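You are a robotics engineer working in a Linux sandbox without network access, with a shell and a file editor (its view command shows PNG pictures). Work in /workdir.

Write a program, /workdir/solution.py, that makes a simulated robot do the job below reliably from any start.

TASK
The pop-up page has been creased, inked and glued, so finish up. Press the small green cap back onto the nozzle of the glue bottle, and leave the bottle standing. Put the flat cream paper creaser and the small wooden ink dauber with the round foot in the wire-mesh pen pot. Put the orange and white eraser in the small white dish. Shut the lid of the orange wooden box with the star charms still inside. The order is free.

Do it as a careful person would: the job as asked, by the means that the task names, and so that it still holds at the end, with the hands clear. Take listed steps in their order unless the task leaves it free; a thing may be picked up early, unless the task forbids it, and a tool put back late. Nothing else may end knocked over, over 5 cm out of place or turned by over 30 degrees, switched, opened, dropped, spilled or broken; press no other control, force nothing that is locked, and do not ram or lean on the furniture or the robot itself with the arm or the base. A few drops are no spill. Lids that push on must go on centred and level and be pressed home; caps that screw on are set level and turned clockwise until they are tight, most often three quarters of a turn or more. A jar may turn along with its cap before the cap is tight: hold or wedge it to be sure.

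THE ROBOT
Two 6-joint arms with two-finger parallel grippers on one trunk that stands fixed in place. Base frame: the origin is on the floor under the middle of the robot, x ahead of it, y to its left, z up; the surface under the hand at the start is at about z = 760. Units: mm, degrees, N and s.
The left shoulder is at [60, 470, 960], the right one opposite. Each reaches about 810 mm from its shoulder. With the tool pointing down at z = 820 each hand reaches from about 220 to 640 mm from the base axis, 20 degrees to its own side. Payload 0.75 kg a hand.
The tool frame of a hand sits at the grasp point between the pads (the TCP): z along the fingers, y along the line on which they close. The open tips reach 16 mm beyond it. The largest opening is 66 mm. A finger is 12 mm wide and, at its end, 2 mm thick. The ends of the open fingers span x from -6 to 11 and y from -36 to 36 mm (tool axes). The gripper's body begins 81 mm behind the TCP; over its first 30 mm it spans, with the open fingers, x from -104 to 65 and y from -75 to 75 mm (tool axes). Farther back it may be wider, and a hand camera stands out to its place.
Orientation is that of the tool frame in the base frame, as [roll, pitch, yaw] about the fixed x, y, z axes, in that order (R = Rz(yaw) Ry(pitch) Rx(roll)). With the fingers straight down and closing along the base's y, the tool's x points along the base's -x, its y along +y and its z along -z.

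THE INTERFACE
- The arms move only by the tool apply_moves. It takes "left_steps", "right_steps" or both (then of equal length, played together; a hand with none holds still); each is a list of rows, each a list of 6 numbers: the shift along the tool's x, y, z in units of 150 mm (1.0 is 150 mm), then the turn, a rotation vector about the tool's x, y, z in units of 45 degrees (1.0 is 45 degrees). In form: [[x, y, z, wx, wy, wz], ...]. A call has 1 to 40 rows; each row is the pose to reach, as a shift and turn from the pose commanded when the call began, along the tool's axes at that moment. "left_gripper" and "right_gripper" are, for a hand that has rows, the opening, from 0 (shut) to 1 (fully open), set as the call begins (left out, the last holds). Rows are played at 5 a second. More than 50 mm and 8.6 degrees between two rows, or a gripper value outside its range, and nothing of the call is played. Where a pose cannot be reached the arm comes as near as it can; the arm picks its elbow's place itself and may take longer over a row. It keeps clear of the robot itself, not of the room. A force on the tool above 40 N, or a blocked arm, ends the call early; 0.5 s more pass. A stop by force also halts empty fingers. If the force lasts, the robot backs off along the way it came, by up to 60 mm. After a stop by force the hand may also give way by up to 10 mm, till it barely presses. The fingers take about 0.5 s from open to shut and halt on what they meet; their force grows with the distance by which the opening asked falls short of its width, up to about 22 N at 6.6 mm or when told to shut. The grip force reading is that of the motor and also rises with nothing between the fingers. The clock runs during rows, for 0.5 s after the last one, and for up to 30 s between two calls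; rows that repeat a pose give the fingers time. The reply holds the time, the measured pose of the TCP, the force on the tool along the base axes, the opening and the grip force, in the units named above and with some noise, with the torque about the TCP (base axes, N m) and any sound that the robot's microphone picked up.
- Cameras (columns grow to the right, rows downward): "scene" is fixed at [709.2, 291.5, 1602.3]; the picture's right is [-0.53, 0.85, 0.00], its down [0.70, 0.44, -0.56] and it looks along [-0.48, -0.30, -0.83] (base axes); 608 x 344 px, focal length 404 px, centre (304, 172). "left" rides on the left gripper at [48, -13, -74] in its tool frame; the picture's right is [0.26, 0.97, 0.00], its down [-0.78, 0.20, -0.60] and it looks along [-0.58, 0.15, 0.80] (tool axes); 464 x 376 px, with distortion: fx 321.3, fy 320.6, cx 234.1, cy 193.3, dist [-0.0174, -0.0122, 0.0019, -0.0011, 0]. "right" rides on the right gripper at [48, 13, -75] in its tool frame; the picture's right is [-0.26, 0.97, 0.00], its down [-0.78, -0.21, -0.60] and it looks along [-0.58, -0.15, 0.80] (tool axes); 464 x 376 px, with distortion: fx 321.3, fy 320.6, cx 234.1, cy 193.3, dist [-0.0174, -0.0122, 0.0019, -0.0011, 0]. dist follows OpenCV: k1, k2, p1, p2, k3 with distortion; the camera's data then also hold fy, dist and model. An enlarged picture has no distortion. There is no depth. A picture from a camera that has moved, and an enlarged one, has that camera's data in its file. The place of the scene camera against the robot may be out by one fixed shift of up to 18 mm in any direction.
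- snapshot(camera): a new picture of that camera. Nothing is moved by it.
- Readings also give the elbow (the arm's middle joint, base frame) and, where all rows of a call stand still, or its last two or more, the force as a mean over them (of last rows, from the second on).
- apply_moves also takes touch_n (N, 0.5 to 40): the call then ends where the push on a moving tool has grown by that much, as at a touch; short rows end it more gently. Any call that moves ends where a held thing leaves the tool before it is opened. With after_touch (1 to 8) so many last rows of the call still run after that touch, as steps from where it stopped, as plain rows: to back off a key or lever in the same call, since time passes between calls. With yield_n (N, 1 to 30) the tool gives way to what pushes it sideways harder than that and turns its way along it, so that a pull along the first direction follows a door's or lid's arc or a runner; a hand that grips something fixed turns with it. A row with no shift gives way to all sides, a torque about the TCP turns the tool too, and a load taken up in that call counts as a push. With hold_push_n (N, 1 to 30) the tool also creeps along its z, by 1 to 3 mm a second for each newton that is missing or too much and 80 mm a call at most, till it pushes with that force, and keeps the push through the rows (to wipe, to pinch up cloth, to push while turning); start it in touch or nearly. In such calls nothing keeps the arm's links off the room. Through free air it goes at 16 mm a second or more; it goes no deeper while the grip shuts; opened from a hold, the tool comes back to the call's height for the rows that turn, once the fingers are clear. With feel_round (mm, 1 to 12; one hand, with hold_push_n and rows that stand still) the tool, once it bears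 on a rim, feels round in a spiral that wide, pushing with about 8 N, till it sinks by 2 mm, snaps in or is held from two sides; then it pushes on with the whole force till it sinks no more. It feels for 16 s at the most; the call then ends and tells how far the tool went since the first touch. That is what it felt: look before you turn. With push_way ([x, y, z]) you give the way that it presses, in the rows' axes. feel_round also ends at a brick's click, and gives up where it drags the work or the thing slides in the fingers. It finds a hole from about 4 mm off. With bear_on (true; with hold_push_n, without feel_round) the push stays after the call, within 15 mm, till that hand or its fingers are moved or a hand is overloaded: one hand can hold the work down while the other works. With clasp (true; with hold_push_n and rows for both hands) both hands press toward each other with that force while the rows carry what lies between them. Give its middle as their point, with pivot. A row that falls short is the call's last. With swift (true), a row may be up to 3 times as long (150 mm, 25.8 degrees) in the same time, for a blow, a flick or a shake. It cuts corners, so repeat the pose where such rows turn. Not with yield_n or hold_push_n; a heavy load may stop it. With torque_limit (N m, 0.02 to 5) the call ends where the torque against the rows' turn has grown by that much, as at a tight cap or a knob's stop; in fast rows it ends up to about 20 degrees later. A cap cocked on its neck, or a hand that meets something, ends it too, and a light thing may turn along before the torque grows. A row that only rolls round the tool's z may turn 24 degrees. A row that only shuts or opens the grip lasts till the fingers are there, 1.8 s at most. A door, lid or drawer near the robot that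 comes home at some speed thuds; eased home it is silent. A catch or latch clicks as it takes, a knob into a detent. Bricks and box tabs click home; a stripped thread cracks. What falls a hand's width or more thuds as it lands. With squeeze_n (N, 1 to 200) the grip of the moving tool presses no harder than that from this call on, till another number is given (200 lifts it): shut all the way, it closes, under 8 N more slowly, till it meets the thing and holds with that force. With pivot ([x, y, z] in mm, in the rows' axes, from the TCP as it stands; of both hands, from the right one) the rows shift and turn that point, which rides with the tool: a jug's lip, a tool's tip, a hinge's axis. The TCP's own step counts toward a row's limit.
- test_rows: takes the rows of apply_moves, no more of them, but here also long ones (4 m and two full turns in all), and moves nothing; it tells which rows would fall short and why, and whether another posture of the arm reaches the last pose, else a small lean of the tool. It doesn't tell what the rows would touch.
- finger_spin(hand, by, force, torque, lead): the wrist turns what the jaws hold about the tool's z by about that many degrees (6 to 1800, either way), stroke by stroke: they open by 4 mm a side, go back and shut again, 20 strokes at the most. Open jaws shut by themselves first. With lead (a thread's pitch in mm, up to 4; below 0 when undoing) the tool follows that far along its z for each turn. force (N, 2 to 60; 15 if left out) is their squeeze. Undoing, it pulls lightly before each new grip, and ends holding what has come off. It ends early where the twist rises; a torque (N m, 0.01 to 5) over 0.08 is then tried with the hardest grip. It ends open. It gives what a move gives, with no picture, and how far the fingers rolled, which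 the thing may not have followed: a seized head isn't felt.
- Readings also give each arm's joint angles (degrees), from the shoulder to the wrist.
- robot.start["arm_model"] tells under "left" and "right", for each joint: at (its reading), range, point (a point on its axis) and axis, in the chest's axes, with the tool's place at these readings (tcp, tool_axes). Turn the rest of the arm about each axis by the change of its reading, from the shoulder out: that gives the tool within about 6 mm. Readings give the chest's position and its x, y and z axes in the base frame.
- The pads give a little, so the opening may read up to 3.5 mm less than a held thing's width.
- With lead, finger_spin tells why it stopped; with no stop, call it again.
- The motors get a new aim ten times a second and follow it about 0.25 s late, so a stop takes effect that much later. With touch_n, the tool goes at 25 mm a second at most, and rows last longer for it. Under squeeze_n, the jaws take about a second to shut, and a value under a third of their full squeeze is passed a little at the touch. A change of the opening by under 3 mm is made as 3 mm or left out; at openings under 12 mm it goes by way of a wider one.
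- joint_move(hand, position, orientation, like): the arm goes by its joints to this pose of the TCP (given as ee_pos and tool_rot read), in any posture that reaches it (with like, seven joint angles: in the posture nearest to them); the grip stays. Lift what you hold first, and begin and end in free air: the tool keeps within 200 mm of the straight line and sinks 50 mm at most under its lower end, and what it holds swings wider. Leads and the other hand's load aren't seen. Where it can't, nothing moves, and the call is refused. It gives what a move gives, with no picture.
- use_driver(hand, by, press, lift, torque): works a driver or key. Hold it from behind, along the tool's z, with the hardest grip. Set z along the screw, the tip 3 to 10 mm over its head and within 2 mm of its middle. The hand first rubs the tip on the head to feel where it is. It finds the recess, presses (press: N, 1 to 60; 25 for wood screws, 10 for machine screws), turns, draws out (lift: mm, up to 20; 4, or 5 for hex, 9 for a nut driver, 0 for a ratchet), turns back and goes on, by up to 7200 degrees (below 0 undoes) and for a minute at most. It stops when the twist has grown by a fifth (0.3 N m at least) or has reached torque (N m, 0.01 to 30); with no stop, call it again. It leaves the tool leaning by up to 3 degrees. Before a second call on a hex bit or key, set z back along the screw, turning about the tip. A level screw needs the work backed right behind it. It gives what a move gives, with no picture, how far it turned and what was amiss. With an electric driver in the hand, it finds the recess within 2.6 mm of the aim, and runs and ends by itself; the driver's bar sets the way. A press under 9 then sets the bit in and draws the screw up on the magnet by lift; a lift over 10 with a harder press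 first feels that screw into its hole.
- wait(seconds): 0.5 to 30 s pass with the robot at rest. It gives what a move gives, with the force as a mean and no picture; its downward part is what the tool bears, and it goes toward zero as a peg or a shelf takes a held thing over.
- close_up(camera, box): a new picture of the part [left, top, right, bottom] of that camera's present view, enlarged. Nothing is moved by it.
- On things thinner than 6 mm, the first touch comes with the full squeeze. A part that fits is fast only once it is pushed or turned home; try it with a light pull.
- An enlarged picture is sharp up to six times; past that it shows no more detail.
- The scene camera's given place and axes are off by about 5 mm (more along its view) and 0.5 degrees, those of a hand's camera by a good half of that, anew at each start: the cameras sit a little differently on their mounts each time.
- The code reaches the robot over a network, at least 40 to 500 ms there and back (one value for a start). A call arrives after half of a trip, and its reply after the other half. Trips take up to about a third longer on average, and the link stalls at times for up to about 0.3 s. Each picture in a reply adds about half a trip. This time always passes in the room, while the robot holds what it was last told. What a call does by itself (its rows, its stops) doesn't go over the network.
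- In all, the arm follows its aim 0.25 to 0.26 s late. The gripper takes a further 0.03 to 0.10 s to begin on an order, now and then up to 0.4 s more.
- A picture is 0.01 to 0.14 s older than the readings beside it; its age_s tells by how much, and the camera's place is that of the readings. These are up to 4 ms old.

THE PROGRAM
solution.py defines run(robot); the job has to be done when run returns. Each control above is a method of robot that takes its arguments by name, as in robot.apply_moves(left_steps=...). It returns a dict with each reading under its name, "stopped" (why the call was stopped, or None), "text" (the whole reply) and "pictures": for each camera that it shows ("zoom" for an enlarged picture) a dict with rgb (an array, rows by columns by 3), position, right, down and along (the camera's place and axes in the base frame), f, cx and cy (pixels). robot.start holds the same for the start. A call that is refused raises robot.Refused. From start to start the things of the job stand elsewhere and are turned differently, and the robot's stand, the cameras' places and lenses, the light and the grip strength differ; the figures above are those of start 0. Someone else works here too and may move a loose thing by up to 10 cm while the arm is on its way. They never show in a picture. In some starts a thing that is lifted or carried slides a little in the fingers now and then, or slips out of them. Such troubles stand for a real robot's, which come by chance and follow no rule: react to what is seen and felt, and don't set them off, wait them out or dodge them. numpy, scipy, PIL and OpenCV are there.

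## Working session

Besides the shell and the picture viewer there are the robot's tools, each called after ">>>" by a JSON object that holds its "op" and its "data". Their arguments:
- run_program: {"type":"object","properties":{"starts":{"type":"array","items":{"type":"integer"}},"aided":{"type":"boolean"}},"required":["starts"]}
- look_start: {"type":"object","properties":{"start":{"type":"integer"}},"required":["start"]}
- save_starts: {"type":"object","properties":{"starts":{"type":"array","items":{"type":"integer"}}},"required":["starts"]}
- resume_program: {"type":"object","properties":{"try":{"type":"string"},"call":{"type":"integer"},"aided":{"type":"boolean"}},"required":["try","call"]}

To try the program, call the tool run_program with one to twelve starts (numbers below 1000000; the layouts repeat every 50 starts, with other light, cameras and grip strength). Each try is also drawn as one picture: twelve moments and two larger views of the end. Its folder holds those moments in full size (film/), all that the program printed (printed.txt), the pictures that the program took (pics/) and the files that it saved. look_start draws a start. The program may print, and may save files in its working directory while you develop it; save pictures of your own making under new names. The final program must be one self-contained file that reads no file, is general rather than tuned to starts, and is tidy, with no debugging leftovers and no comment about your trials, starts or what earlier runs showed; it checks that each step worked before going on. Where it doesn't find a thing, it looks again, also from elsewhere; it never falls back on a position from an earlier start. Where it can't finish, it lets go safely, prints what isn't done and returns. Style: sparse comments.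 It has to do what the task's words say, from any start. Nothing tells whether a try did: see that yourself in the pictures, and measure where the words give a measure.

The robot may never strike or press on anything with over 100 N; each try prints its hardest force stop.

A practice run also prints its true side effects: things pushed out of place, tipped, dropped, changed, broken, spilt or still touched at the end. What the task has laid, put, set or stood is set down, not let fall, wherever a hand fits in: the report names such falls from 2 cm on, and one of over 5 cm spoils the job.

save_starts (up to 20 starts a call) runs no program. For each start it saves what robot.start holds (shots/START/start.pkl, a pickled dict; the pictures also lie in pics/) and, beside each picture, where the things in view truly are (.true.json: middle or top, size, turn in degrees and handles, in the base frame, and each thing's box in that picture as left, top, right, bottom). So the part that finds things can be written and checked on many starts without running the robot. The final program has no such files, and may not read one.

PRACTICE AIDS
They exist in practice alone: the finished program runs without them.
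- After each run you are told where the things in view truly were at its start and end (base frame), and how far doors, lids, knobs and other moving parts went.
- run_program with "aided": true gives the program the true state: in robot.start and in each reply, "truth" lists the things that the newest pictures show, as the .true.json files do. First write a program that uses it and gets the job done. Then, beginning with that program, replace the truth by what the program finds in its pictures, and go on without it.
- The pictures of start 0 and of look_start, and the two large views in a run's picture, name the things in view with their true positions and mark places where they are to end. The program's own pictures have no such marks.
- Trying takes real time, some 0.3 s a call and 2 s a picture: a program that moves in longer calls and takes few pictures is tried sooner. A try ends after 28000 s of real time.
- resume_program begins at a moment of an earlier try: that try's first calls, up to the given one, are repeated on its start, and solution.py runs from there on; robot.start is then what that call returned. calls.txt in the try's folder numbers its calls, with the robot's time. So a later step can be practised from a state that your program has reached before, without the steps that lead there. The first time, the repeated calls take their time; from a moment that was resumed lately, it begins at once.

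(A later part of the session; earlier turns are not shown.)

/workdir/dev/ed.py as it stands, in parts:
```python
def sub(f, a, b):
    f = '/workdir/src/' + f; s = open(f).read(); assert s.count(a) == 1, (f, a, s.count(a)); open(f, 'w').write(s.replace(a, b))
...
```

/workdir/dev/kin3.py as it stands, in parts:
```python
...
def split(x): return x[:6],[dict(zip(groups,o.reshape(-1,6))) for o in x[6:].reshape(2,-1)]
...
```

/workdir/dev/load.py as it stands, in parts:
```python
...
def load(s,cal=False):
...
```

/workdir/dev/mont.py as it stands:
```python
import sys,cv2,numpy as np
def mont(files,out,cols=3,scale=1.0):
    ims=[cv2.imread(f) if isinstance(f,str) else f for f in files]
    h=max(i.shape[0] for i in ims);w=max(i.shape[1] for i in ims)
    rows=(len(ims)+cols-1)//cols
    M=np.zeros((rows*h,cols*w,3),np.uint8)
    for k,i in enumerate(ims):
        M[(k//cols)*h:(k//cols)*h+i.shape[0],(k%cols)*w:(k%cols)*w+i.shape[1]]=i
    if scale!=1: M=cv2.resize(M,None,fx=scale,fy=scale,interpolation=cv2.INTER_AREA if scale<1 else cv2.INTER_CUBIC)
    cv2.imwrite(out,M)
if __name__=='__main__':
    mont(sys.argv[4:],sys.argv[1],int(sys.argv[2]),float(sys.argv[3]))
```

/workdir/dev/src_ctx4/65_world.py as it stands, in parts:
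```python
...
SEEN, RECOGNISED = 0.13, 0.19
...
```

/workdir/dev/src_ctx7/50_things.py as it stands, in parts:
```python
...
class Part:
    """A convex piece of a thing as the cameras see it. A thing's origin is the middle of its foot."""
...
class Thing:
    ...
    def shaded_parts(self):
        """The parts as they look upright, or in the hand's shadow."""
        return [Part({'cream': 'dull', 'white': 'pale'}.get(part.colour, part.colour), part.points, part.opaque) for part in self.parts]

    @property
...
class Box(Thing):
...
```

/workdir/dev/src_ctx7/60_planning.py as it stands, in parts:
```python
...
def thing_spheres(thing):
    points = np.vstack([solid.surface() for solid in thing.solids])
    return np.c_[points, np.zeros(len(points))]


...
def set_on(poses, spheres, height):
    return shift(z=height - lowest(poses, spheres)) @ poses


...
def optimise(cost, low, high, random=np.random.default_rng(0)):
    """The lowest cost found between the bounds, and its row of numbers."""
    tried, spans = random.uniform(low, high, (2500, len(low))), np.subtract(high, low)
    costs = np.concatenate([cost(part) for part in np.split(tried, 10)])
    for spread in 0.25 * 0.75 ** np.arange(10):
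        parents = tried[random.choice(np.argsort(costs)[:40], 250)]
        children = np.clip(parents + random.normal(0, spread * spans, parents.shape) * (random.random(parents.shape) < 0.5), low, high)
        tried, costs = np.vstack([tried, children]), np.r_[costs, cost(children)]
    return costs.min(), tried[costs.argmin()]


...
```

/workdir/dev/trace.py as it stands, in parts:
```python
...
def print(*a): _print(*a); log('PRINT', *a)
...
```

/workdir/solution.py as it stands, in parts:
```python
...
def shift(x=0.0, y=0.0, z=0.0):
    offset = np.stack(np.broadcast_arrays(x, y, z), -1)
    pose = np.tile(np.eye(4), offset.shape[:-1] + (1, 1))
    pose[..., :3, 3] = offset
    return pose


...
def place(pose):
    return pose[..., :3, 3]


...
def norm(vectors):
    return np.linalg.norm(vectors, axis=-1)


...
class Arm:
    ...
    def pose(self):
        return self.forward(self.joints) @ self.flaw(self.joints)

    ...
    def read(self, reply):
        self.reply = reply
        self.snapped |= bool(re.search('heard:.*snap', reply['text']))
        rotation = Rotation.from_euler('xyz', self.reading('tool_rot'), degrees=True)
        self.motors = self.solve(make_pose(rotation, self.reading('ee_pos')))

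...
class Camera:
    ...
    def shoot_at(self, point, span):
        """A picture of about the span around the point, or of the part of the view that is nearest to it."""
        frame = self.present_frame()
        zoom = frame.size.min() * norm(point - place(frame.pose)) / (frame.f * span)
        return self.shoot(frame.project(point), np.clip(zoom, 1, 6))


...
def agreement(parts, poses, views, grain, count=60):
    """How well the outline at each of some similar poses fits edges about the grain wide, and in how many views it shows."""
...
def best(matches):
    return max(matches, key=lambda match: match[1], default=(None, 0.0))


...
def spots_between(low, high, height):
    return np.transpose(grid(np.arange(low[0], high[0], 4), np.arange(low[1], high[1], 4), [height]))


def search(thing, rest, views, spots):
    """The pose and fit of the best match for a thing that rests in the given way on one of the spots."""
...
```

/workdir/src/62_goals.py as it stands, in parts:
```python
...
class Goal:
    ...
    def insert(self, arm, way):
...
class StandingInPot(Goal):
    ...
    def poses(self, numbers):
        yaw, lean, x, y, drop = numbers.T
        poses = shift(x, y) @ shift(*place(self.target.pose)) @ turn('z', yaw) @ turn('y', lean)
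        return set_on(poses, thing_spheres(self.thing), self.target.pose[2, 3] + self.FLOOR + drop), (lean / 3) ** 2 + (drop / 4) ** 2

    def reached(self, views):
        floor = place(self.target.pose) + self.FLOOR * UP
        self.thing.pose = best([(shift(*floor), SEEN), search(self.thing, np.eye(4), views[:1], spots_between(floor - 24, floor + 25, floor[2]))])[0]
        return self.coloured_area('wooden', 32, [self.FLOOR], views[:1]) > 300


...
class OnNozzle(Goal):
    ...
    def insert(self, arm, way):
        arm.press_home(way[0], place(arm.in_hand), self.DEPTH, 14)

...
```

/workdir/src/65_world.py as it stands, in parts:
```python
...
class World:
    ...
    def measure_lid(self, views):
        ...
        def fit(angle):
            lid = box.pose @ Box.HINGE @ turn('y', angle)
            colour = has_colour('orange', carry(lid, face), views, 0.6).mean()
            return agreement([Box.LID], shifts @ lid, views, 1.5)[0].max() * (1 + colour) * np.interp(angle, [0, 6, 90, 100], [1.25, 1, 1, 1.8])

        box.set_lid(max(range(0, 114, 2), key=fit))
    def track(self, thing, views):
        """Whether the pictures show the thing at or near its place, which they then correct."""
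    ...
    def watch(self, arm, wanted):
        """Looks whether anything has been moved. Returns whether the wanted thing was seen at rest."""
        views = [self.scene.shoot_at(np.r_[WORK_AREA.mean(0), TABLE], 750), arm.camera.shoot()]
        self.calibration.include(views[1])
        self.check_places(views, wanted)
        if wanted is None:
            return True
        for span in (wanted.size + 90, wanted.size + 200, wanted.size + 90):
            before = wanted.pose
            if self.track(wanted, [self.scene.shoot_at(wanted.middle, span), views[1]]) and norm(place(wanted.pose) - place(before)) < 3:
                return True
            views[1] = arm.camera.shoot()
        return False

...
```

```bash
cd /workdir && python3 - <<'E'
exec(open('dev/ed.py').read())
sub('62_goals.py', """        self.thing.pose = best([(shift(*floor), SEEN), search(self.thing, np.eye(4), views[:1], spots_between(floor - 24, floor + 25, floor[2]))])[0]
""", """        standing = search(self.thing, np.eye(4), views[:1], spots_between(floor - 24, floor + 25, floor[2]))
        self.thing.pose = best([(shift(*floor), SEEN), standing])[0]
""")
sub('62_goals.py', """        return set_on(poses, thing_spheres(self.thing), self.target.pose[2, 3] + self.FLOOR + drop), (lean / 3) ** 2 + (drop / 4) ** 2
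""", """        poses = set_on(poses, thing_spheres(self.thing), self.target.pose[2, 3] + self.FLOOR + drop)
        return poses, (lean / 3) ** 2 + (drop / 4) ** 2
""")
sub('50_things.py', """        return [Part({'cream': 'dull', 'white': 'pale'}.get(part.colour, part.colour), part.points, part.opaque) for part in self.parts]
""", """        shaded = {'cream': 'dull', 'white': 'pale'}
        return [Part(shaded.get(part.colour, part.colour), part.points, part.opaque) for part in self.parts]
""")
sub('60_planning.py', """        children = np.clip(parents + random.normal(0, spread * spans, parents.shape) * (random.random(parents.shape) < 0.5), low, high)
""", """        changes = random.normal(0, spread * spans, parents.shape) * (random.random(parents.shape) < 0.5)
        children = np.clip(parents + changes, low, high)
""")
sub('65_world.py', """            return agreement([Box.LID], shifts @ lid, views, 1.5)[0].max() * (1 + colour) * np.interp(angle, [0, 6, 90, 100], [1.25, 1, 1, 1.8])
""", """            favour = np.interp(angle, [0, 6, 90, 100], [1.25, 1, 1, 1.8])
            return agreement([Box.LID], shifts @ lid, views, 1.5)[0].max() * (1 + colour) * favour
""")
sub('65_world.py', """            if self.track(wanted, [self.scene.shoot_at(wanted.middle, span), views[1]]) and norm(place(wanted.pose) - place(before)) < 3:
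""", """            views[0] = self.scene.shoot_at(wanted.middle, span)
            if self.track(wanted, views) and norm(place(wanted.pose) - place(before)) < 3:
""")
E
dev/build.sh && tail -12 solution.py && cp solution.py dev/final_v1.py && md5sum solution.py
```

```text
        }


def run(robot):
    job = Job(robot)
    tasks = job.tasks()
    if job.attempt(job.look_around):
        for _ in range(2):
            tasks = {name: task for name, task in tasks.items() if not job.attempt(*task)}
    job.attempt(job.free_hands)
    job.attempt(job.park, *job.arms)
    print('Not done: ' + '; '.join(tasks) + '.' if tasks else 'All done.')
c363358159ad94d08e3d51ac34fc68f5  solution.py
```

>>> {"op": "run_program", "data": {"starts": [30,31,32,33,34]}}

```text
start 30: the program ran to its end; ended at 515 s after 265 calls; force stops 0; side effects: none; picture: runs/030_start30/film.png
truly, at the start (base frame, mm): eraser middle [313.0, -242.0, 766.0], turned -16.0 degrees; trinket dish middle [299.0, -52.0, 773.0], turned 107.0 degrees; glue bottle middle [449.0, -108.0, 845.0], turned -147.0 degrees; ink dauber middle [435.0, 234.0, 795.0], turned -123.0 degrees; pen pot middle [441.0, 56.0, 809.0], turned 8.0 degrees; trinket box lid middle [480.0, -230.0, 821.0], turned to 110.0 degrees (shut 0.0, open 110.0); bone folder middle [306.0, 140.0, 763.0], turned -172.0 degrees; glue cap middle [450.0, -30.0, 771.0], turned -90.0 degrees; sailing boat chipboard shape middle [548.0, 33.0, 775.0], turned -90.0 degrees; seahorse chipboard shape middle [560.0, 99.0, 775.0], turned -90.0 degrees; lighthouse chipboard shape middle [562.0, 70.0, 775.0], turned -90.0 degrees; kelp chipboard shape middle [550.0, -11.0, 775.0], turned -90.0 degrees; star charm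 middle [422.0, -202.0, 765.0], turned -81.0 degrees; wooden trinket box middle [430.0, -230.0, 774.0], turned -90.0 degrees; star charm middle [423.0, -260.0, 765.0], turned -41.0 degrees; star charm middle [439.0, -231.0, 765.0], turned -61.0 degrees
truly, at the end (base frame, mm): eraser middle [299.0, -52.0, 771.0], turned 53.0 degrees; trinket dish middle [299.0, -52.0, 773.0], turned 106.0 degrees; glue bottle middle [449.0, -108.0, 845.0], turned -147.0 degrees; ink dauber middle [332.0, 65.0, 799.0], turned 92.0 degrees; pen pot middle [341.0, 65.0, 809.0], turned 9.0 degrees; trinket box lid middle [429.0, -230.0, 791.0], turned to -0.0 degrees (shut 0.0, open 110.0); bone folder middle [351.0, 57.0, 827.0], turned -94.0 degrees; wooden trinket box middle [429.0, -230.0, 774.0], turned -90.0 degrees; glue cap middle [449.0, -108.0, 922.0], turned -95.0 degrees
truly, parts that move: trinket box lid turns from 0 (shut) to 110 (open) degrees: 110 at the start, -0 to 110 on the way, -0 at the end; journal cover turns from 0 (shut) to 190 (open) degrees: -0 at the start, -0 to -0 on the way, -0 at the end; first journal insert turns from 0 (shut) to 180 (open) degrees: -0 at the start, -0 to -0 on the way, -0 at the end; second journal insert turns from 0 (shut) to 175 (open) degrees: -0 at the start, -0 to -0 on the way, -0 at the end; third journal insert turns from 0 (shut) to 160 (open) degrees: -0 at the start, -0 to -0 on the way, -0 at the end; stapler arm turns from 0 (shut) to 7 (open) degrees: -0 at the start, -0 to -0 on the way, -0 at the end
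All done.

start 31: the program ran to its end; ended at 466 s after 285 calls; force stops 0; side effects: none; picture: runs/030_start31/film.png
truly, at the start (base frame, mm): eraser middle [328.0, -168.0, 766.0], turned -157.0 degrees; trinket dish middle [314.0, 68.0, 773.0], turned 6.0 degrees; glue bottle middle [461.0, -31.0, 845.0], turned -14.0 degrees; ink dauber middle [470.0, 117.0, 795.0], turned 24.0 degrees; pen pot middle [368.0, 192.0, 809.0], turned -139.0 degrees; trinket box lid middle [480.0, -180.0, 821.0], turned to 110.0 degrees (shut 0.0, open 110.0); bone folder middle [326.0, 308.0, 763.0], turned -163.0 degrees; star charm middle [422.0, -152.0, 765.0], turned -81.0 degrees; wooden trinket box middle [430.0, -180.0, 774.0], turned -90.0 degrees; star charm middle [439.0, -181.0, 765.0], turned -61.0 degrees; star charm middle [423.0, -210.0, 765.0], turned -41.0 degrees; glue cap middle [450.0, 20.0, 771.0], turned -90.0 degrees; kelp sticker middle [543.0, -104.0, 774.0], its own corners [[529.0, -75.0, 774.0], [529.0, -132.0, 774.0], [557.0, -132.0, 774.0], [557.0, -75.0, 774.0]], 100% lying open; sailing boat chipboard shape middle [548.0, 83.0, 775.0], turned -90.0 degrees; seahorse chipboard shape middle [560.0, 149.0, 775.0], turned -90.0 degrees; lighthouse chipboard shape middle [562.0, 120.0, 775.0], turned -90.0 degrees
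truly, at the end (base frame, mm): eraser middle [314.0, 68.0, 771.0], turned 64.0 degrees; trinket dish middle [314.0, 68.0, 773.0], turned 6.0 degrees; glue bottle middle [461.0, -31.0, 845.0], turned -14.0 degrees; ink dauber middle [362.0, 183.0, 799.0], turned -138.0 degrees; pen pot middle [368.0, 192.0, 809.0], turned -139.0 degrees; trinket box lid middle [429.0, -180.0, 791.0], turned to -0.0 degrees (shut 0.0, open 110.0); bone folder middle [378.0, 197.0, 828.0], turned -30.0 degrees
truly, parts that move: trinket box lid turns from 0 (shut) to 110 (open) degrees: 110 at the start, -0 to 110 on the way, -0 at the end; journal cover turns from 0 (shut) to 190 (open) degrees: -0 at the start, -0 to -0 on the way, -0 at the end; first journal insert turns from 0 (shut) to 180 (open) degrees: -0 at the start, -0 to -0 on the way, -0 at the end; second journal insert turns from 0 (shut) to 175 (open) degrees: -0 at the start, -0 to -0 on the way, -0 at the end; stapler arm turns from 0 (shut) to 7 (open) degrees: -0 at the start, -0 to -0 on the way, -0 at the end; third journal insert turns from 0 (shut) to 160 (open) degrees: -0 at the start, -0 to -0 on the way, -0 at the end
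Setback: something has shifted.
All done.

start 32: the program ran to its end; ended at 450 s after 278 calls; force stops 0; side effects: none; picture: runs/030_start32/film.png
truly, at the start (base frame, mm): eraser middle [296.0, -180.0, 766.0], turned 104.0 degrees; trinket dish middle [344.0, -56.0, 773.0], turned -9.0 degrees; glue bottle middle [410.0, -152.0, 845.0], turned -77.0 degrees; ink dauber middle [498.0, 228.0, 795.0], turned -123.0 degrees; pen pot middle [479.0, 29.0, 809.0], turned -150.0 degrees; trinket box lid middle [530.0, -280.0, 821.0], turned to 110.0 degrees (shut 0.0, open 110.0); bone folder middle [399.0, 165.0, 763.0], turned -53.0 degrees; glue cap middle [500.0, -80.0, 771.0], turned -90.0 degrees; seahorse chipboard shape middle [610.0, 49.0, 775.0], turned -90.0 degrees; sailing boat chipboard shape middle [598.0, -17.0, 775.0], turned -90.0 degrees; lighthouse chipboard shape middle [612.0, 20.0, 775.0], turned -90.0 degrees; kelp chipboard shape middle [600.0, -61.0, 775.0], turned -90.0 degrees; star charm middle [472.0, -252.0, 765.0], turned -81.0 degrees; wooden trinket box middle [480.0, -280.0, 774.0], turned -90.0 degrees; star charm middle [473.0, -310.0, 765.0], turned -41.0 degrees; star charm middle [488.0, -281.0, 765.0], turned -61.0 degrees
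truly, at the end (base frame, mm): eraser middle [344.0, -57.0, 773.0], turned -5.0 degrees; trinket dish middle [344.0, -56.0, 773.0], turned -9.0 degrees; glue bottle middle [410.0, -152.0, 845.0], turned -77.0 degrees; ink dauber middle [488.0, 9.0, 800.0], turned 88.0 degrees; pen pot middle [478.0, 29.0, 809.0], turned -150.0 degrees; trinket box lid middle [480.0, -279.0, 791.0], turned to -0.0 degrees (shut 0.0, open 110.0); bone folder middle [483.0, 22.0, 826.0], turned -61.0 degrees; glue cap middle [410.0, -152.0, 922.0], turned -144.0 degrees; wooden trinket box middle [480.0, -280.0, 774.0], turned -89.0 degrees
truly, parts that move: trinket box lid turns from 0 (shut) to 110 (open) degrees: 110 at the start, -0 to 110 on the way, -0 at the end; journal cover turns from 0 (shut) to 190 (open) degrees: -0 at the start, -0 to -0 on the way, -0 at the end; first journal insert turns from 0 (shut) to 180 (open) degrees: -0 at the start, -0 to -0 on the way, -0 at the end; second journal insert turns from 0 (shut) to 175 (open) degrees: -0 at the start, -0 to -0 on the way, -0 at the end; third journal insert turns from 0 (shut) to 160 (open) degrees: -0 at the start, -0 to -0 on the way, -0 at the end
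All done.

start 33: the program ran to its end; ended at 505 s after 266 calls; force stops 0; side effects: none; picture: runs/030_start33/film.png
truly, at the start (base frame, mm): eraser middle [307.0, -136.0, 766.0], turned -71.0 degrees; trinket dish middle [293.0, -19.0, 773.0], turned 11.0 degrees; glue bottle middle [457.0, -137.0, 845.0], turned -140.0 degrees; ink dauber middle [465.0, 298.0, 795.0], turned -123.0 degrees; pen pot middle [435.0, 114.0, 809.0], turned 91.0 degrees; trinket box lid middle [480.0, -230.0, 821.0], turned to 110.0 degrees (shut 0.0, open 110.0); bone folder middle [294.0, 246.0, 763.0], turned 62.0 degrees; wooden trinket box middle [430.0, -230.0, 774.0], turned -90.0 degrees; star charm middle [422.0, -202.0, 765.0], turned -81.0 degrees; star charm middle [423.0, -260.0, 765.0], turned -41.0 degrees; star charm middle [439.0, -231.0, 765.0], turned -61.0 degrees; kelp sticker middle [543.0, -154.0, 774.0], its own corners [[529.0, -125.0, 774.0], [529.0, -182.0, 774.0], [557.0, -182.0, 774.0], [557.0, -125.0, 774.0]], 100% lying open; glue cap middle [450.0, -30.0, 771.0], turned -90.0 degrees; fair winds sticker middle [576.0, -154.0, 774.0], its own corners [[564.0, -125.0, 774.0], [564.0, -182.0, 774.0], [588.0, -182.0, 774.0], [588.0, -125.0, 774.0]], 100% lying open; starfish sticker middle [571.0, -92.0, 774.0], its own corners [[551.0, -66.0, 774.0], [551.0, -118.0, 774.0], [601.0, -118.0, 774.0], [601.0, -66.0, 774.0]], 100% lying open; sailing boat chipboard shape middle [548.0, 33.0, 775.0], turned -90.0 degrees
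truly, at the end (base frame, mm): eraser middle [293.0, -19.0, 771.0], turned 56.0 degrees; trinket dish middle [293.0, -19.0, 773.0], turned 11.0 degrees; glue bottle middle [457.0, -137.0, 845.0], turned -141.0 degrees; ink dauber middle [446.0, 134.0, 800.0], turned -176.0 degrees; pen pot middle [434.0, 116.0, 809.0], turned 91.0 degrees; trinket box lid middle [430.0, -230.0, 791.0], turned to -0.0 degrees (shut 0.0, open 110.0); bone folder middle [436.0, 125.0, 827.0], turned 52.0 degrees; glue cap middle [457.0, -137.0, 922.0], turned -146.0 degrees; wooden trinket box middle [430.0, -230.0, 774.0], turned -90.0 degrees
truly, parts that move: trinket box lid turns from 0 (shut) to 110 (open) degrees: 110 at the start, -0 to 110 on the way, -0 at the end; journal cover turns from 0 (shut) to 190 (open) degrees: -0 at the start, -0 to -0 on the way, -0 at the end; first journal insert turns from 0 (shut) to 180 (open) degrees: -0 at the start, -0 to -0 on the way, -0 at the end; second journal insert turns from 0 (shut) to 175 (open) degrees: -0 at the start, -0 to -0 on the way, -0 at the end; third journal insert turns from 0 (shut) to 160 (open) degrees: -0 at the start, -0 to -0 on the way, -0 at the end; stapler arm turns from 0 (shut) to 7 (open) degrees: -0 at the start, -0 to -0 on the way, -0 at the end
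All done.

start 34: the program ran to its end; ended at 557 s after 277 calls; force stops 0; side effects: none; picture: runs/030_start34/film.png
truly, at the start (base frame, mm): eraser middle [323.0, -231.0, 766.0], turned 19.0 degrees; trinket dish middle [326.0, -32.0, 773.0], turned 76.0 degrees; glue bottle middle [452.0, -180.0, 845.0], turned -161.0 degrees; ink dauber middle [396.0, 257.0, 795.0], turned 126.0 degrees; pen pot middle [449.0, 67.0, 809.0], turned -168.0 degrees; trinket box lid middle [480.0, -280.0, 821.0], turned to 110.0 degrees (shut 0.0, open 110.0); bone folder middle [293.0, 206.0, 763.0], turned -126.0 degrees; glue cap middle [450.0, -80.0, 771.0], turned -90.0 degrees; star charm middle [422.0, -252.0, 765.0], turned -81.0 degrees; wooden trinket box middle [430.0, -280.0, 774.0], turned -90.0 degrees; star charm middle [439.0, -281.0, 765.0], turned -61.0 degrees; sailing boat chipboard shape middle [548.0, -17.0, 775.0], turned -90.0 degrees; seahorse chipboard shape middle [560.0, 49.0, 775.0], turned -90.0 degrees; star charm middle [423.0, -310.0, 765.0], turned -41.0 degrees; lighthouse chipboard shape middle [562.0, 20.0, 775.0], turned -90.0 degrees; kelp chipboard shape middle [550.0, -60.0, 775.0], turned -90.0 degrees
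truly, at the end (base frame, mm): eraser middle [326.0, -32.0, 771.0], turned 83.0 degrees; trinket dish middle [326.0, -32.0, 773.0], turned 76.0 degrees; glue bottle middle [452.0, -180.0, 845.0], turned -160.0 degrees; ink dauber middle [466.0, 72.0, 802.0], turned -48.0 degrees; pen pot middle [450.0, 68.0, 809.0], turned -168.0 degrees; trinket box lid middle [430.0, -279.0, 791.0], turned to -0.0 degrees (shut 0.0, open 110.0); bone folder middle [458.0, 67.0, 826.0], turned 8.0 degrees; glue cap middle [452.0, -180.0, 922.0], turned -91.0 degrees; wooden trinket box middle [430.0, -279.0, 774.0], turned -89.0 degrees
truly, parts that move: trinket box lid turns from 0 (shut) to 110 (open) degrees: 110 at the start, -0 to 110 on the way, -0 at the end; journal cover turns from 0 (shut) to 190 (open) degrees: -0 at the start, -0 to -0 on the way, -0 at the end; first journal insert turns from 0 (shut) to 180 (open) degrees: -0 at the start, -0 to -0 on the way, -0 at the end; second journal insert turns from 0 (shut) to 175 (open) degrees: -0 at the start, -0 to -0 on the way, -0 at the end; third journal insert turns from 0 (shut) to 160 (open) degrees: -0 at the start, -0 to -0 on the way, -0 at the end
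All done.
```

View /workdir/runs/030_start31/film.png

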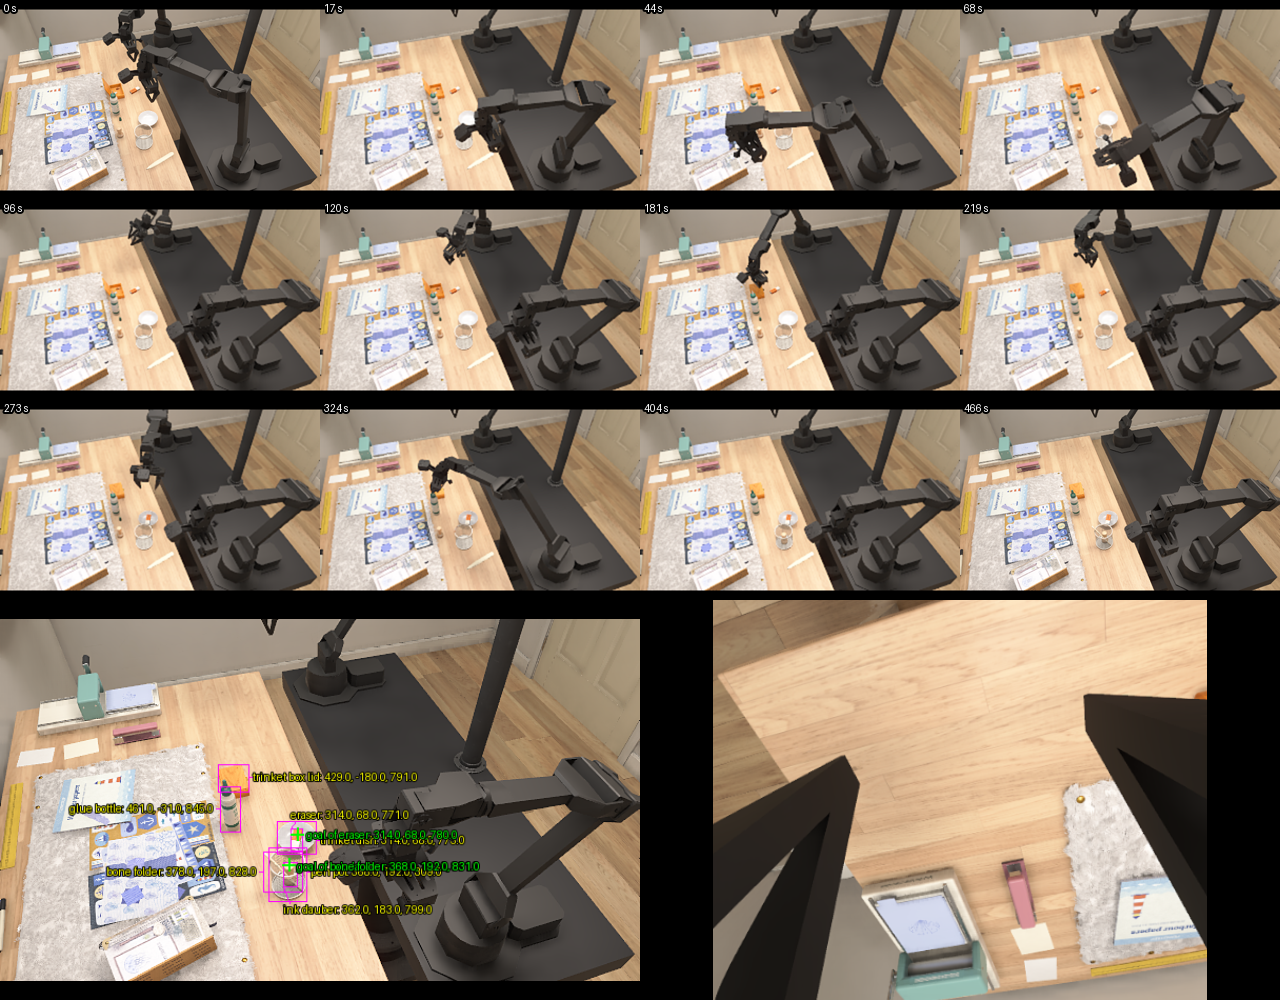

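View /workdir/runs/030_start30/film.png

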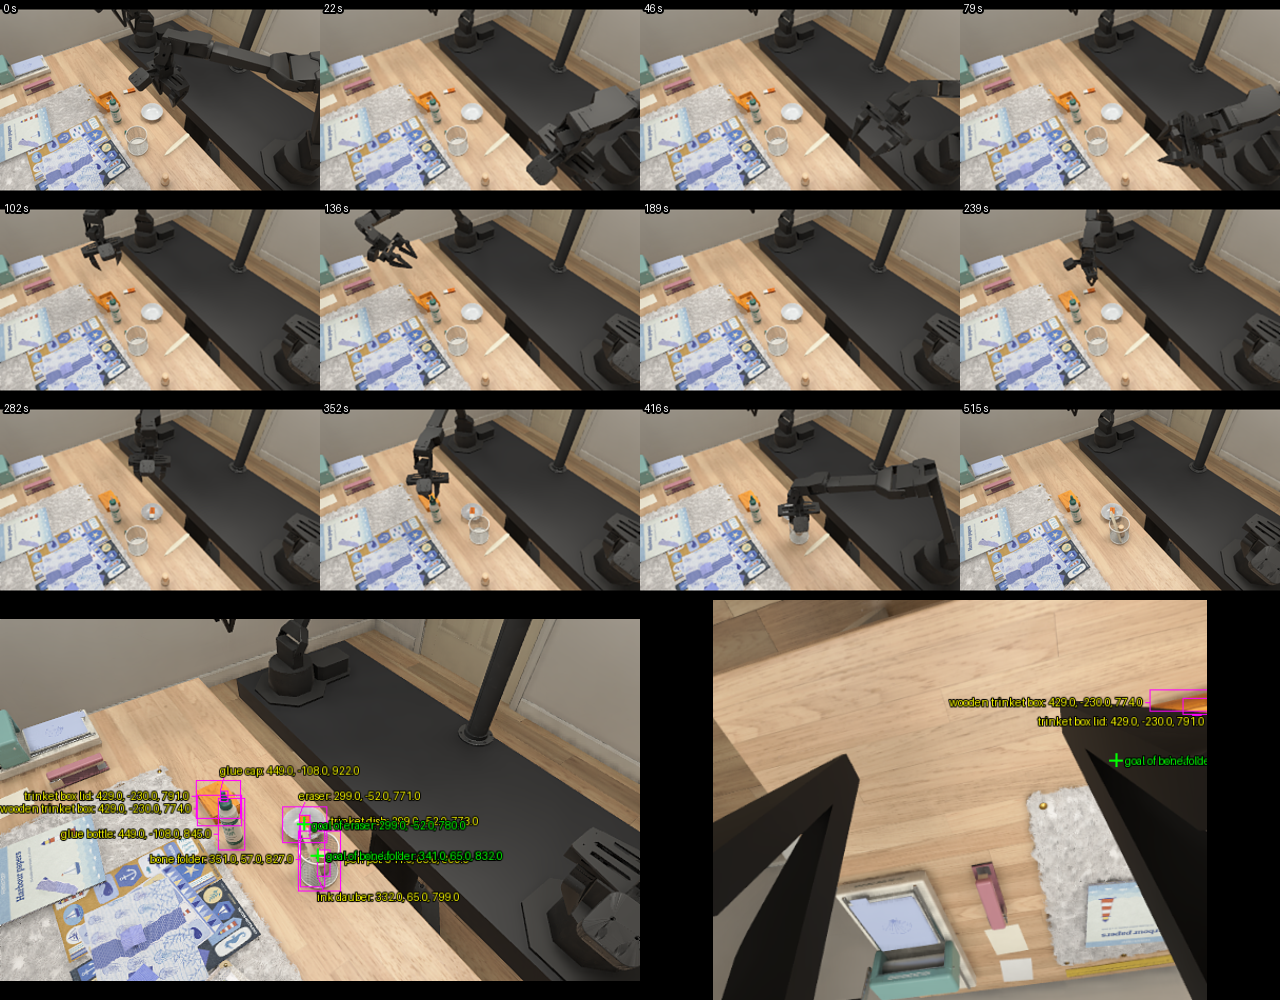

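```bash
cd /workdir && ls runs/030_start31 runs/030_start31/film; cat dev/pic.py; for s in 30 31 32 33 34; do echo == $s; grep -i "snap\|thud\|stop" runs/030_start$s/calls.txt | cut -c1-200; done; sed -n 170,176p runs/030_start31/calls.txt | cut -c1-200
```

```text
runs/030_start31:
calls.txt
film
film.png
pics
printed.txt
solution.py

runs/030_start31/film:
00_0s.png
01_17s.png
02_44s.png
03_68s.png
04_96s.png
05_120s.png
06_181s.png
07_219s.png
08_273s.png
09_324s.png
10_404s.png
11_466s.png
# python dev/pic.py cols scale run_dir call call ... [run_dir call ...]: montage of the pictures of those calls
import sys,glob; sys.path.insert(0,'/workdir/dev')
from mont import mont
F=[]
for a in sys.argv[3:]:
    if not a.isdigit():
        d=a; calls=[l.split() for l in open(d+'/calls.txt') if l[0].isdigit()]; C=[int(c[0]) for c in calls if c[-1]=='close_up']; P=sorted(glob.glob(d+'/pics/*_zoom.png'),key=lambda p:int(p.split('/')[-1].split('_')[0]))
    else: F.append(P[C.index(int(a))])
mont(F,'/workdir/dev/m.png',int(sys.argv[1]),float(sys.argv[2]))
== 30
== 31
== 32
== 33
== 34
170 298.8 s close_up
171 299.7 s apply_moves
172 301.5 s apply_moves
173 302.7 s apply_moves
174 303.7 s apply_moves
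175 304.9 s apply_moves
176 306.1 s apply_moves
```

```bash
cd /workdir && grep close_up runs/030_start31/calls.txt | awk '$1>180 && $1<225' | tr '\n' ';'
```

```text
182 317.3 s close_up;183 317.5 s close_up;184 317.8 s close_up;186 318.8 s close_up;187 319.0 s close_up;188 319.3 s close_up;189 319.5 s close_up;190 319.7 s close_up;203 337.3 s close_up;205 341.8 s close_up;208 351.4 s close_up;209 351.5 s close_up;210 351.9 s close_up;212 354.2 s close_up;213 354.3 s close_up;214 354.8 s close_up;
```

```bash
cd /workdir; python3 dev/pic.py 2 1 runs/030_start31 203 205; md5sum solution.py
```

```text
c363358159ad94d08e3d51ac34fc68f5  solution.py
```

View /workdir/dev/m.png

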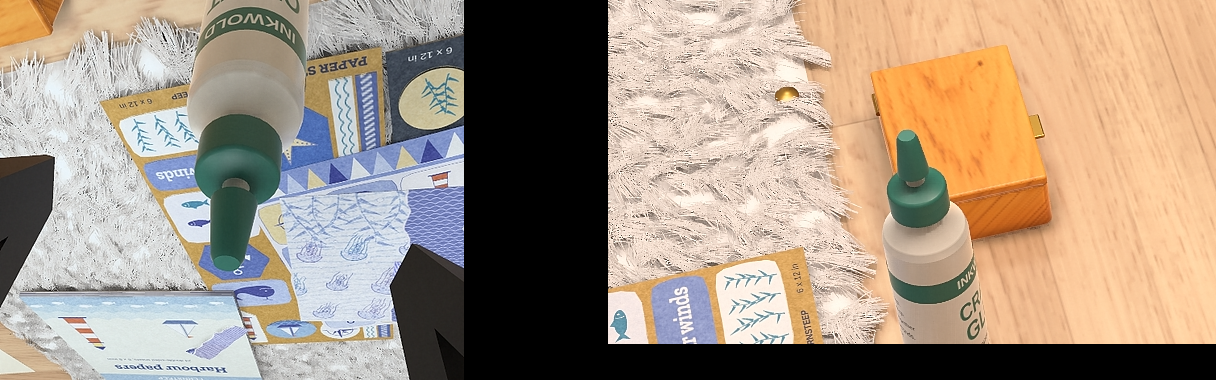

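>>> {"op": "run_program", "data": {"starts": [35,36,37,38,39]}}

```text
start 35: the program ran to its end; ended at 448 s after 284 calls; force stops 0; side effects: none; picture: runs/031_start35/film.png
truly, at the start (base frame, mm): eraser middle [334.0, -180.0, 766.0], turned 109.0 degrees; trinket dish middle [277.0, 39.0, 773.0], turned 6.0 degrees; glue bottle middle [352.0, -49.0, 845.0], turned -172.0 degrees; ink dauber middle [399.0, 334.0, 795.0], turned 100.0 degrees; pen pot middle [454.0, 119.0, 809.0], turned 173.0 degrees; trinket box lid middle [480.0, -180.0, 821.0], turned to 110.0 degrees (shut 0.0, open 110.0); bone folder middle [281.0, 235.0, 763.0], turned -75.0 degrees; wooden trinket box middle [430.0, -180.0, 774.0], turned -90.0 degrees; star charm middle [422.0, -152.0, 765.0], turned -81.0 degrees; star charm middle [423.0, -210.0, 765.0], turned -41.0 degrees; star charm middle [439.0, -181.0, 765.0], turned -61.0 degrees; glue cap middle [450.0, 20.0, 771.0], turned -90.0 degrees; kelp sticker middle [543.0, -104.0, 774.0], its own corners [[529.0, -75.0, 774.0], [529.0, -132.0, 774.0], [557.0, -132.0, 774.0], [557.0, -75.0, 774.0]], 100% lying open; seahorse chipboard shape middle [560.0, 149.0, 775.0], turned -90.0 degrees; sailing boat chipboard shape middle [548.0, 83.0, 775.0], turned -90.0 degrees; lighthouse chipboard shape middle [562.0, 120.0, 775.0], turned -90.0 degrees
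truly, at the end (base frame, mm): eraser middle [277.0, 39.0, 771.0], turned 32.0 degrees; trinket dish middle [277.0, 39.0, 773.0], turned 6.0 degrees; glue bottle middle [352.0, -49.0, 845.0], turned -172.0 degrees; ink dauber middle [464.0, 118.0, 799.0], turned -145.0 degrees; pen pot middle [454.0, 120.0, 809.0], turned 173.0 degrees; trinket box lid middle [429.0, -180.0, 791.0], turned to -0.0 degrees (shut 0.0, open 110.0); bone folder middle [451.0, 135.0, 827.0], turned 44.0 degrees
truly, parts that move: trinket box lid turns from 0 (shut) to 110 (open) degrees: 110 at the start, -0 to 110 on the way, -0 at the end; journal cover turns from 0 (shut) to 190 (open) degrees: -0 at the start, -0 to -0 on the way, -0 at the end; first journal insert turns from 0 (shut) to 180 (open) degrees: -0 at the start, -0 to -0 on the way, -0 at the end; second journal insert turns from 0 (shut) to 175 (open) degrees: -0 at the start, -0 to -0 on the way, -0 at the end; stapler arm turns from 0 (shut) to 7 (open) degrees: -0 at the start, -0 to -0 on the way, -0 at the end; third journal insert turns from 0 (shut) to 160 (open) degrees: -0 at the start, -0 to -0 on the way, -0 at the end
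All done.

start 36: the program ran to its end; ended at 425 s after 265 calls; force stops 0; side effects: none; picture: runs/031_start36/film.png
truly, at the start (base frame, mm): eraser middle [291.0, -181.0, 766.0], turned -33.0 degrees; trinket dish middle [287.0, -46.0, 773.0], turned 78.0 degrees; glue bottle middle [423.0, -127.0, 845.0], turned 169.0 degrees; ink dauber middle [401.0, 267.0, 795.0], turned 116.0 degrees; pen pot middle [381.0, 140.0, 809.0], turned 97.0 degrees; trinket box lid middle [480.0, -230.0, 821.0], turned to 110.0 degrees (shut 0.0, open 110.0); bone folder middle [269.0, 137.0, 763.0], turned 64.0 degrees; wooden trinket box middle [430.0, -230.0, 774.0], turned -90.0 degrees; star charm middle [422.0, -202.0, 765.0], turned -81.0 degrees; star charm middle [423.0, -260.0, 765.0], turned -41.0 degrees; star charm middle [439.0, -231.0, 765.0], turned -61.0 degrees; glue cap middle [450.0, -30.0, 771.0], turned -90.0 degrees; kelp sticker middle [543.0, -154.0, 774.0], its own corners [[529.0, -125.0, 774.0], [529.0, -182.0, 774.0], [557.0, -182.0, 774.0], [557.0, -125.0, 774.0]], 100% lying open; fair winds sticker middle [576.0, -154.0, 774.0], its own corners [[564.0, -125.0, 774.0], [564.0, -182.0, 774.0], [588.0, -182.0, 774.0], [588.0, -125.0, 774.0]], 100% lying open; starfish sticker middle [571.0, -92.0, 774.0], its own corners [[551.0, -66.0, 774.0], [551.0, -118.0, 774.0], [601.0, -118.0, 774.0], [601.0, -66.0, 774.0]], 100% lying open; sailing boat chipboard shape middle [548.0, 33.0, 775.0], turned -90.0 degrees
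truly, at the end (base frame, mm): eraser middle [287.0, -46.0, 771.0], turned 9.0 degrees; trinket dish middle [287.0, -46.0, 773.0], turned 78.0 degrees; glue bottle middle [423.0, -127.0, 845.0], turned 169.0 degrees; ink dauber middle [383.0, 159.0, 799.0], turned 136.0 degrees; pen pot middle [380.0, 143.0, 809.0], turned 96.0 degrees; trinket box lid middle [429.0, -230.0, 791.0], turned to -0.0 degrees (shut 0.0, open 110.0); bone folder middle [385.0, 145.0, 828.0], turned 42.0 degrees; glue cap middle [423.0, -127.0, 922.0], turned 8.0 degrees; wooden trinket box middle [430.0, -230.0, 774.0], turned -90.0 degrees
truly, parts that move: trinket box lid turns from 0 (shut) to 110 (open) degrees: 110 at the start, -0 to 110 on the way, -0 at the end; journal cover turns from 0 (shut) to 190 (open) degrees: -0 at the start, -0 to -0 on the way, -0 at the end; first journal insert turns from 0 (shut) to 180 (open) degrees: -0 at the start, -0 to -0 on the way, -0 at the end; second journal insert turns from 0 (shut) to 175 (open) degrees: -0 at the start, -0 to -0 on the way, -0 at the end; third journal insert turns from 0 (shut) to 160 (open) degrees: -0 at the start, -0 to -0 on the way, -0 at the end; stapler arm turns from 0 (shut) to 7 (open) degrees: -0 at the start, -0 to -0 on the way, -0 at the end
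All done.

start 37: the program ran to its end; ended at 424 s after 262 calls; force stops 0; side effects: none; picture: runs/031_start37/film.png
truly, at the start (base frame, mm): eraser middle [314.0, -137.0, 766.0], turned 157.0 degrees; trinket dish middle [309.0, -8.0, 773.0], turned 6.0 degrees; glue bottle middle [451.0, -135.0, 845.0], turned -108.0 degrees; ink dauber middle [341.0, 116.0, 795.0], turned 73.0 degrees; pen pot middle [428.0, 172.0, 809.0], turned 29.0 degrees; trinket box lid middle [480.0, -230.0, 821.0], turned to 110.0 degrees (shut 0.0, open 110.0); bone folder middle [348.0, 277.0, 763.0], turned 89.0 degrees; glue cap middle [450.0, -30.0, 771.0], turned -90.0 degrees; star charm middle [422.0, -202.0, 765.0], turned -81.0 degrees; wooden trinket box middle [430.0, -230.0, 774.0], turned -90.0 degrees; star charm middle [439.0, -231.0, 765.0], turned -61.0 degrees; star charm middle [423.0, -260.0, 765.0], turned -41.0 degrees; seahorse chipboard shape middle [560.0, 99.0, 775.0], turned -90.0 degrees; sailing boat chipboard shape middle [548.0, 33.0, 775.0], turned -90.0 degrees; lighthouse chipboard shape middle [562.0, 70.0, 775.0], turned -90.0 degrees; kelp chipboard shape middle [550.0, -11.0, 775.0], turned -90.0 degrees
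truly, at the end (base frame, mm): eraser middle [309.0, -8.0, 771.0], turned -4.0 degrees; trinket dish middle [309.0, -8.0, 773.0], turned 6.0 degrees; glue bottle middle [451.0, -136.0, 845.0], turned -108.0 degrees; ink dauber middle [440.0, 191.0, 800.0], turned -108.0 degrees; pen pot middle [428.0, 172.0, 809.0], turned 29.0 degrees; trinket box lid middle [429.0, -230.0, 791.0], turned to -0.0 degrees (shut 0.0, open 110.0); bone folder middle [434.0, 178.0, 826.0], turned 49.0 degrees; glue cap middle [451.0, -136.0, 922.0], turned -86.0 degrees; wooden trinket box middle [429.0, -230.0, 774.0], turned -90.0 degrees
truly, parts that move: trinket box lid turns from 0 (shut) to 110 (open) degrees: 110 at the start, -0 to 110 on the way, -0 at the end; journal cover turns from 0 (shut) to 190 (open) degrees: -0 at the start, -0 to -0 on the way, -0 at the end; first journal insert turns from 0 (shut) to 180 (open) degrees: -0 at the start, -0 to -0 on the way, -0 at the end; second journal insert turns from 0 (shut) to 175 (open) degrees: -0 at the start, -0 to -0 on the way, -0 at the end; third journal insert turns from 0 (shut) to 160 (open) degrees: -0 at the start, -0 to -0 on the way, -0 at the end; stapler arm turns from 0 (shut) to 7 (open) degrees: -0 at the start, -0 to -0 on the way, -0 at the end
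All done.

start 38: the program ran to its end; ended at 432 s after 274 calls; force stops 0; side effects: none; picture: runs/031_start38/film.png
truly, at the start (base frame, mm): eraser middle [350.0, -150.0, 766.0], turned -68.0 degrees; trinket dish middle [324.0, -45.0, 773.0], turned 0.0 degrees; glue bottle middle [417.0, -137.0, 845.0], turned 79.0 degrees; ink dauber middle [460.0, 288.0, 795.0], turned -147.0 degrees; pen pot middle [453.0, 35.0, 809.0], turned 93.0 degrees; trinket box lid middle [480.0, -230.0, 821.0], turned to 110.0 degrees (shut 0.0, open 110.0); bone folder middle [359.0, 144.0, 763.0], turned 78.0 degrees; wooden trinket box middle [430.0, -230.0, 774.0], turned -90.0 degrees; star charm middle [423.0, -260.0, 765.0], turned -41.0 degrees; star charm middle [422.0, -202.0, 765.0], turned -81.0 degrees; star charm middle [439.0, -231.0, 765.0], turned -61.0 degrees; kelp sticker middle [543.0, -154.0, 774.0], its own corners [[529.0, -125.0, 774.0], [529.0, -182.0, 774.0], [557.0, -182.0, 774.0], [557.0, -125.0, 774.0]], 100% lying open; glue cap middle [450.0, -30.0, 771.0], turned -90.0 degrees; fair winds sticker middle [576.0, -154.0, 774.0], its own corners [[564.0, -125.0, 774.0], [564.0, -182.0, 774.0], [588.0, -182.0, 774.0], [588.0, -125.0, 774.0]], 100% lying open; starfish sticker middle [571.0, -92.0, 774.0], its own corners [[551.0, -66.0, 774.0], [551.0, -118.0, 774.0], [601.0, -118.0, 774.0], [601.0, -66.0, 774.0]], 100% lying open; herring sticker middle [620.0, -155.0, 774.0], its own corners [[596.0, -127.0, 774.0], [596.0, -183.0, 774.0], [644.0, -183.0, 774.0], [644.0, -127.0, 774.0]], 100% lying open
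truly, at the end (base frame, mm): eraser middle [324.0, -46.0, 771.0], turned 7.0 degrees; trinket dish middle [324.0, -45.0, 773.0], turned 0.0 degrees; glue bottle middle [417.0, -138.0, 845.0], turned 79.0 degrees; ink dauber middle [473.0, 25.0, 800.0], turned -17.0 degrees; pen pot middle [453.0, 35.0, 809.0], turned 93.0 degrees; trinket box lid middle [429.0, -230.0, 791.0], turned to -0.0 degrees (shut 0.0, open 110.0); bone folder middle [461.0, 32.0, 826.0], turned -26.0 degrees; glue cap middle [417.0, -138.0, 922.0], turned -137.0 degrees; wooden trinket box middle [430.0, -230.0, 774.0], turned -90.0 degrees
truly, parts that move: trinket box lid turns from 0 (shut) to 110 (open) degrees: 110 at the start, -0 to 110 on the way, -0 at the end; journal cover turns from 0 (shut) to 190 (open) degrees: -0 at the start, -0 to -0 on the way, -0 at the end; first journal insert turns from 0 (shut) to 180 (open) degrees: -0 at the start, -0 to -0 on the way, -0 at the end; second journal insert turns from 0 (shut) to 175 (open) degrees: -0 at the start, -0 to -0 on the way, -0 at the end; third journal insert turns from 0 (shut) to 160 (open) degrees: -0 at the start, -0 to -0 on the way, -0 at the end; stapler arm turns from 0 (shut) to 7 (open) degrees: -0 at the start, -0 to -0 on the way, -0 at the end
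All done.

start 39: the program ran to its end; ended at 451 s after 270 calls; force stops 0; side effects: none; picture: runs/031_start39/film.png
truly, at the start (base frame, mm): eraser middle [385.0, -121.0, 766.0], turned 114.0 degrees; trinket dish middle [311.0, 10.0, 773.0], turned 160.0 degrees; glue bottle middle [467.0, -83.0, 845.0], turned -106.0 degrees; ink dauber middle [466.0, 319.0, 795.0], turned 67.0 degrees; pen pot middle [454.0, 86.0, 809.0], turned 94.0 degrees; trinket box lid middle [480.0, -230.0, 821.0], turned to 110.0 degrees (shut 0.0, open 110.0); bone folder middle [272.0, 277.0, 763.0], turned -56.0 degrees; star charm middle [422.0, -202.0, 765.0], turned -81.0 degrees; wooden trinket box middle [430.0, -230.0, 774.0], turned -90.0 degrees; star charm middle [439.0, -231.0, 765.0], turned -61.0 degrees; star charm middle [423.0, -260.0, 765.0], turned -41.0 degrees; kelp sticker middle [543.0, -154.0, 774.0], its own corners [[529.0, -125.0, 774.0], [529.0, -182.0, 774.0], [557.0, -182.0, 774.0], [557.0, -125.0, 774.0]], 100% lying open; fair winds sticker middle [576.0, -154.0, 774.0], its own corners [[564.0, -125.0, 774.0], [564.0, -182.0, 774.0], [588.0, -182.0, 774.0], [588.0, -125.0, 774.0]], 100% lying open; starfish sticker middle [571.0, -92.0, 774.0], its own corners [[551.0, -66.0, 774.0], [551.0, -118.0, 774.0], [601.0, -118.0, 774.0], [601.0, -66.0, 774.0]], 100% lying open; kelp chipboard shape middle [550.0, -11.0, 775.0], turned -90.0 degrees; sailing boat chipboard shape middle [548.0, 33.0, 775.0], turned -90.0 degrees
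truly, at the end (base frame, mm): eraser middle [311.0, 10.0, 771.0], turned 30.0 degrees; trinket dish middle [311.0, 10.0, 773.0], turned 160.0 degrees; glue bottle middle [467.0, -83.0, 845.0], turned -106.0 degrees; ink dauber middle [472.0, 94.0, 799.0], turned -48.0 degrees; pen pot middle [454.0, 86.0, 809.0], turned 94.0 degrees; trinket box lid middle [429.0, -230.0, 791.0], turned to -0.0 degrees (shut 0.0, open 110.0); bone folder middle [457.0, 94.0, 827.0], turned 43.0 degrees; wooden trinket box middle [430.0, -230.0, 774.0], turned -90.0 degrees
truly, parts that move: trinket box lid turns from 0 (shut) to 110 (open) degrees: 110 at the start, -0 to 110 on the way, -0 at the end; journal cover turns from 0 (shut) to 190 (open) degrees: -0 at the start, -0 to -0 on the way, -0 at the end; first journal insert turns from 0 (shut) to 180 (open) degrees: -0 at the start, -0 to -0 on the way, -0 at the end; second journal insert turns from 0 (shut) to 175 (open) degrees: -0 at the start, -0 to -0 on the way, -0 at the end; third journal insert turns from 0 (shut) to 160 (open) degrees: -0 at the start, -0 to -0 on the way, -0 at the end; stapler arm turns from 0 (shut) to 7 (open) degrees: -0 at the start, -0 to -0 on the way, -0 at the end
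All done.
```

```bash
cd /workdir; cat > dev/capend.py <<'E'
# the close-ups aimed at the cap after capping, and the bottle in the last film frame
import sys,glob,json,numpy as np,cv2
sys.path.insert(0,'/workdir/dev')
from mont import mont
ims=[]
for d,x,y in [('runs/031_start35',352,-49),('runs/031_start39',467,-83)]:
    P=sorted(glob.glob(d+'/pics/*_zoom.png'),key=lambda p:int(p.split('/')[-1].split('_')[0])); hit=[]
    for p in P:
        j=json.load(open(p[:-4]+'.json')); v=np.array([x,y,915])-j['position']; z=v@j['along']
        u,w=v@j['right']/z*j['f']+j['cx'],v@j['down']/z*j['f']+j['cy']; im=cv2.imread(p); H,W=im.shape[:2]
        if z>0 and abs(u-W/2)<W/4 and abs(w-H/2)<H/4 and j['f']/z>1.3: hit.append(p)
    print(d,[h.split('/')[-1] for h in hit]); ims+=hit[-2:]+[sorted(glob.glob(d+'/film/*.png'))[-1]]
mont(ims,'/workdir/dev/m.png',3,.8)
E
python3 dev/capend.py
```

```text
runs/031_start35 ['015_zoom.png', '066_zoom.png', '083_zoom.png', '088_zoom.png', '128_zoom.png', '129_zoom.png', '133_zoom.png', '199_zoom.png', '203_zoom.png', '204_zoom.png', '225_zoom.png', '228_zoom.png']
runs/031_start39 ['068_zoom.png', '103_zoom.png', '107_zoom.png', '121_zoom.png', '176_zoom.png', '198_zoom.png', '202_zoom.png', '203_zoom.png', '217_zoom.png', '219_zoom.png']
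```

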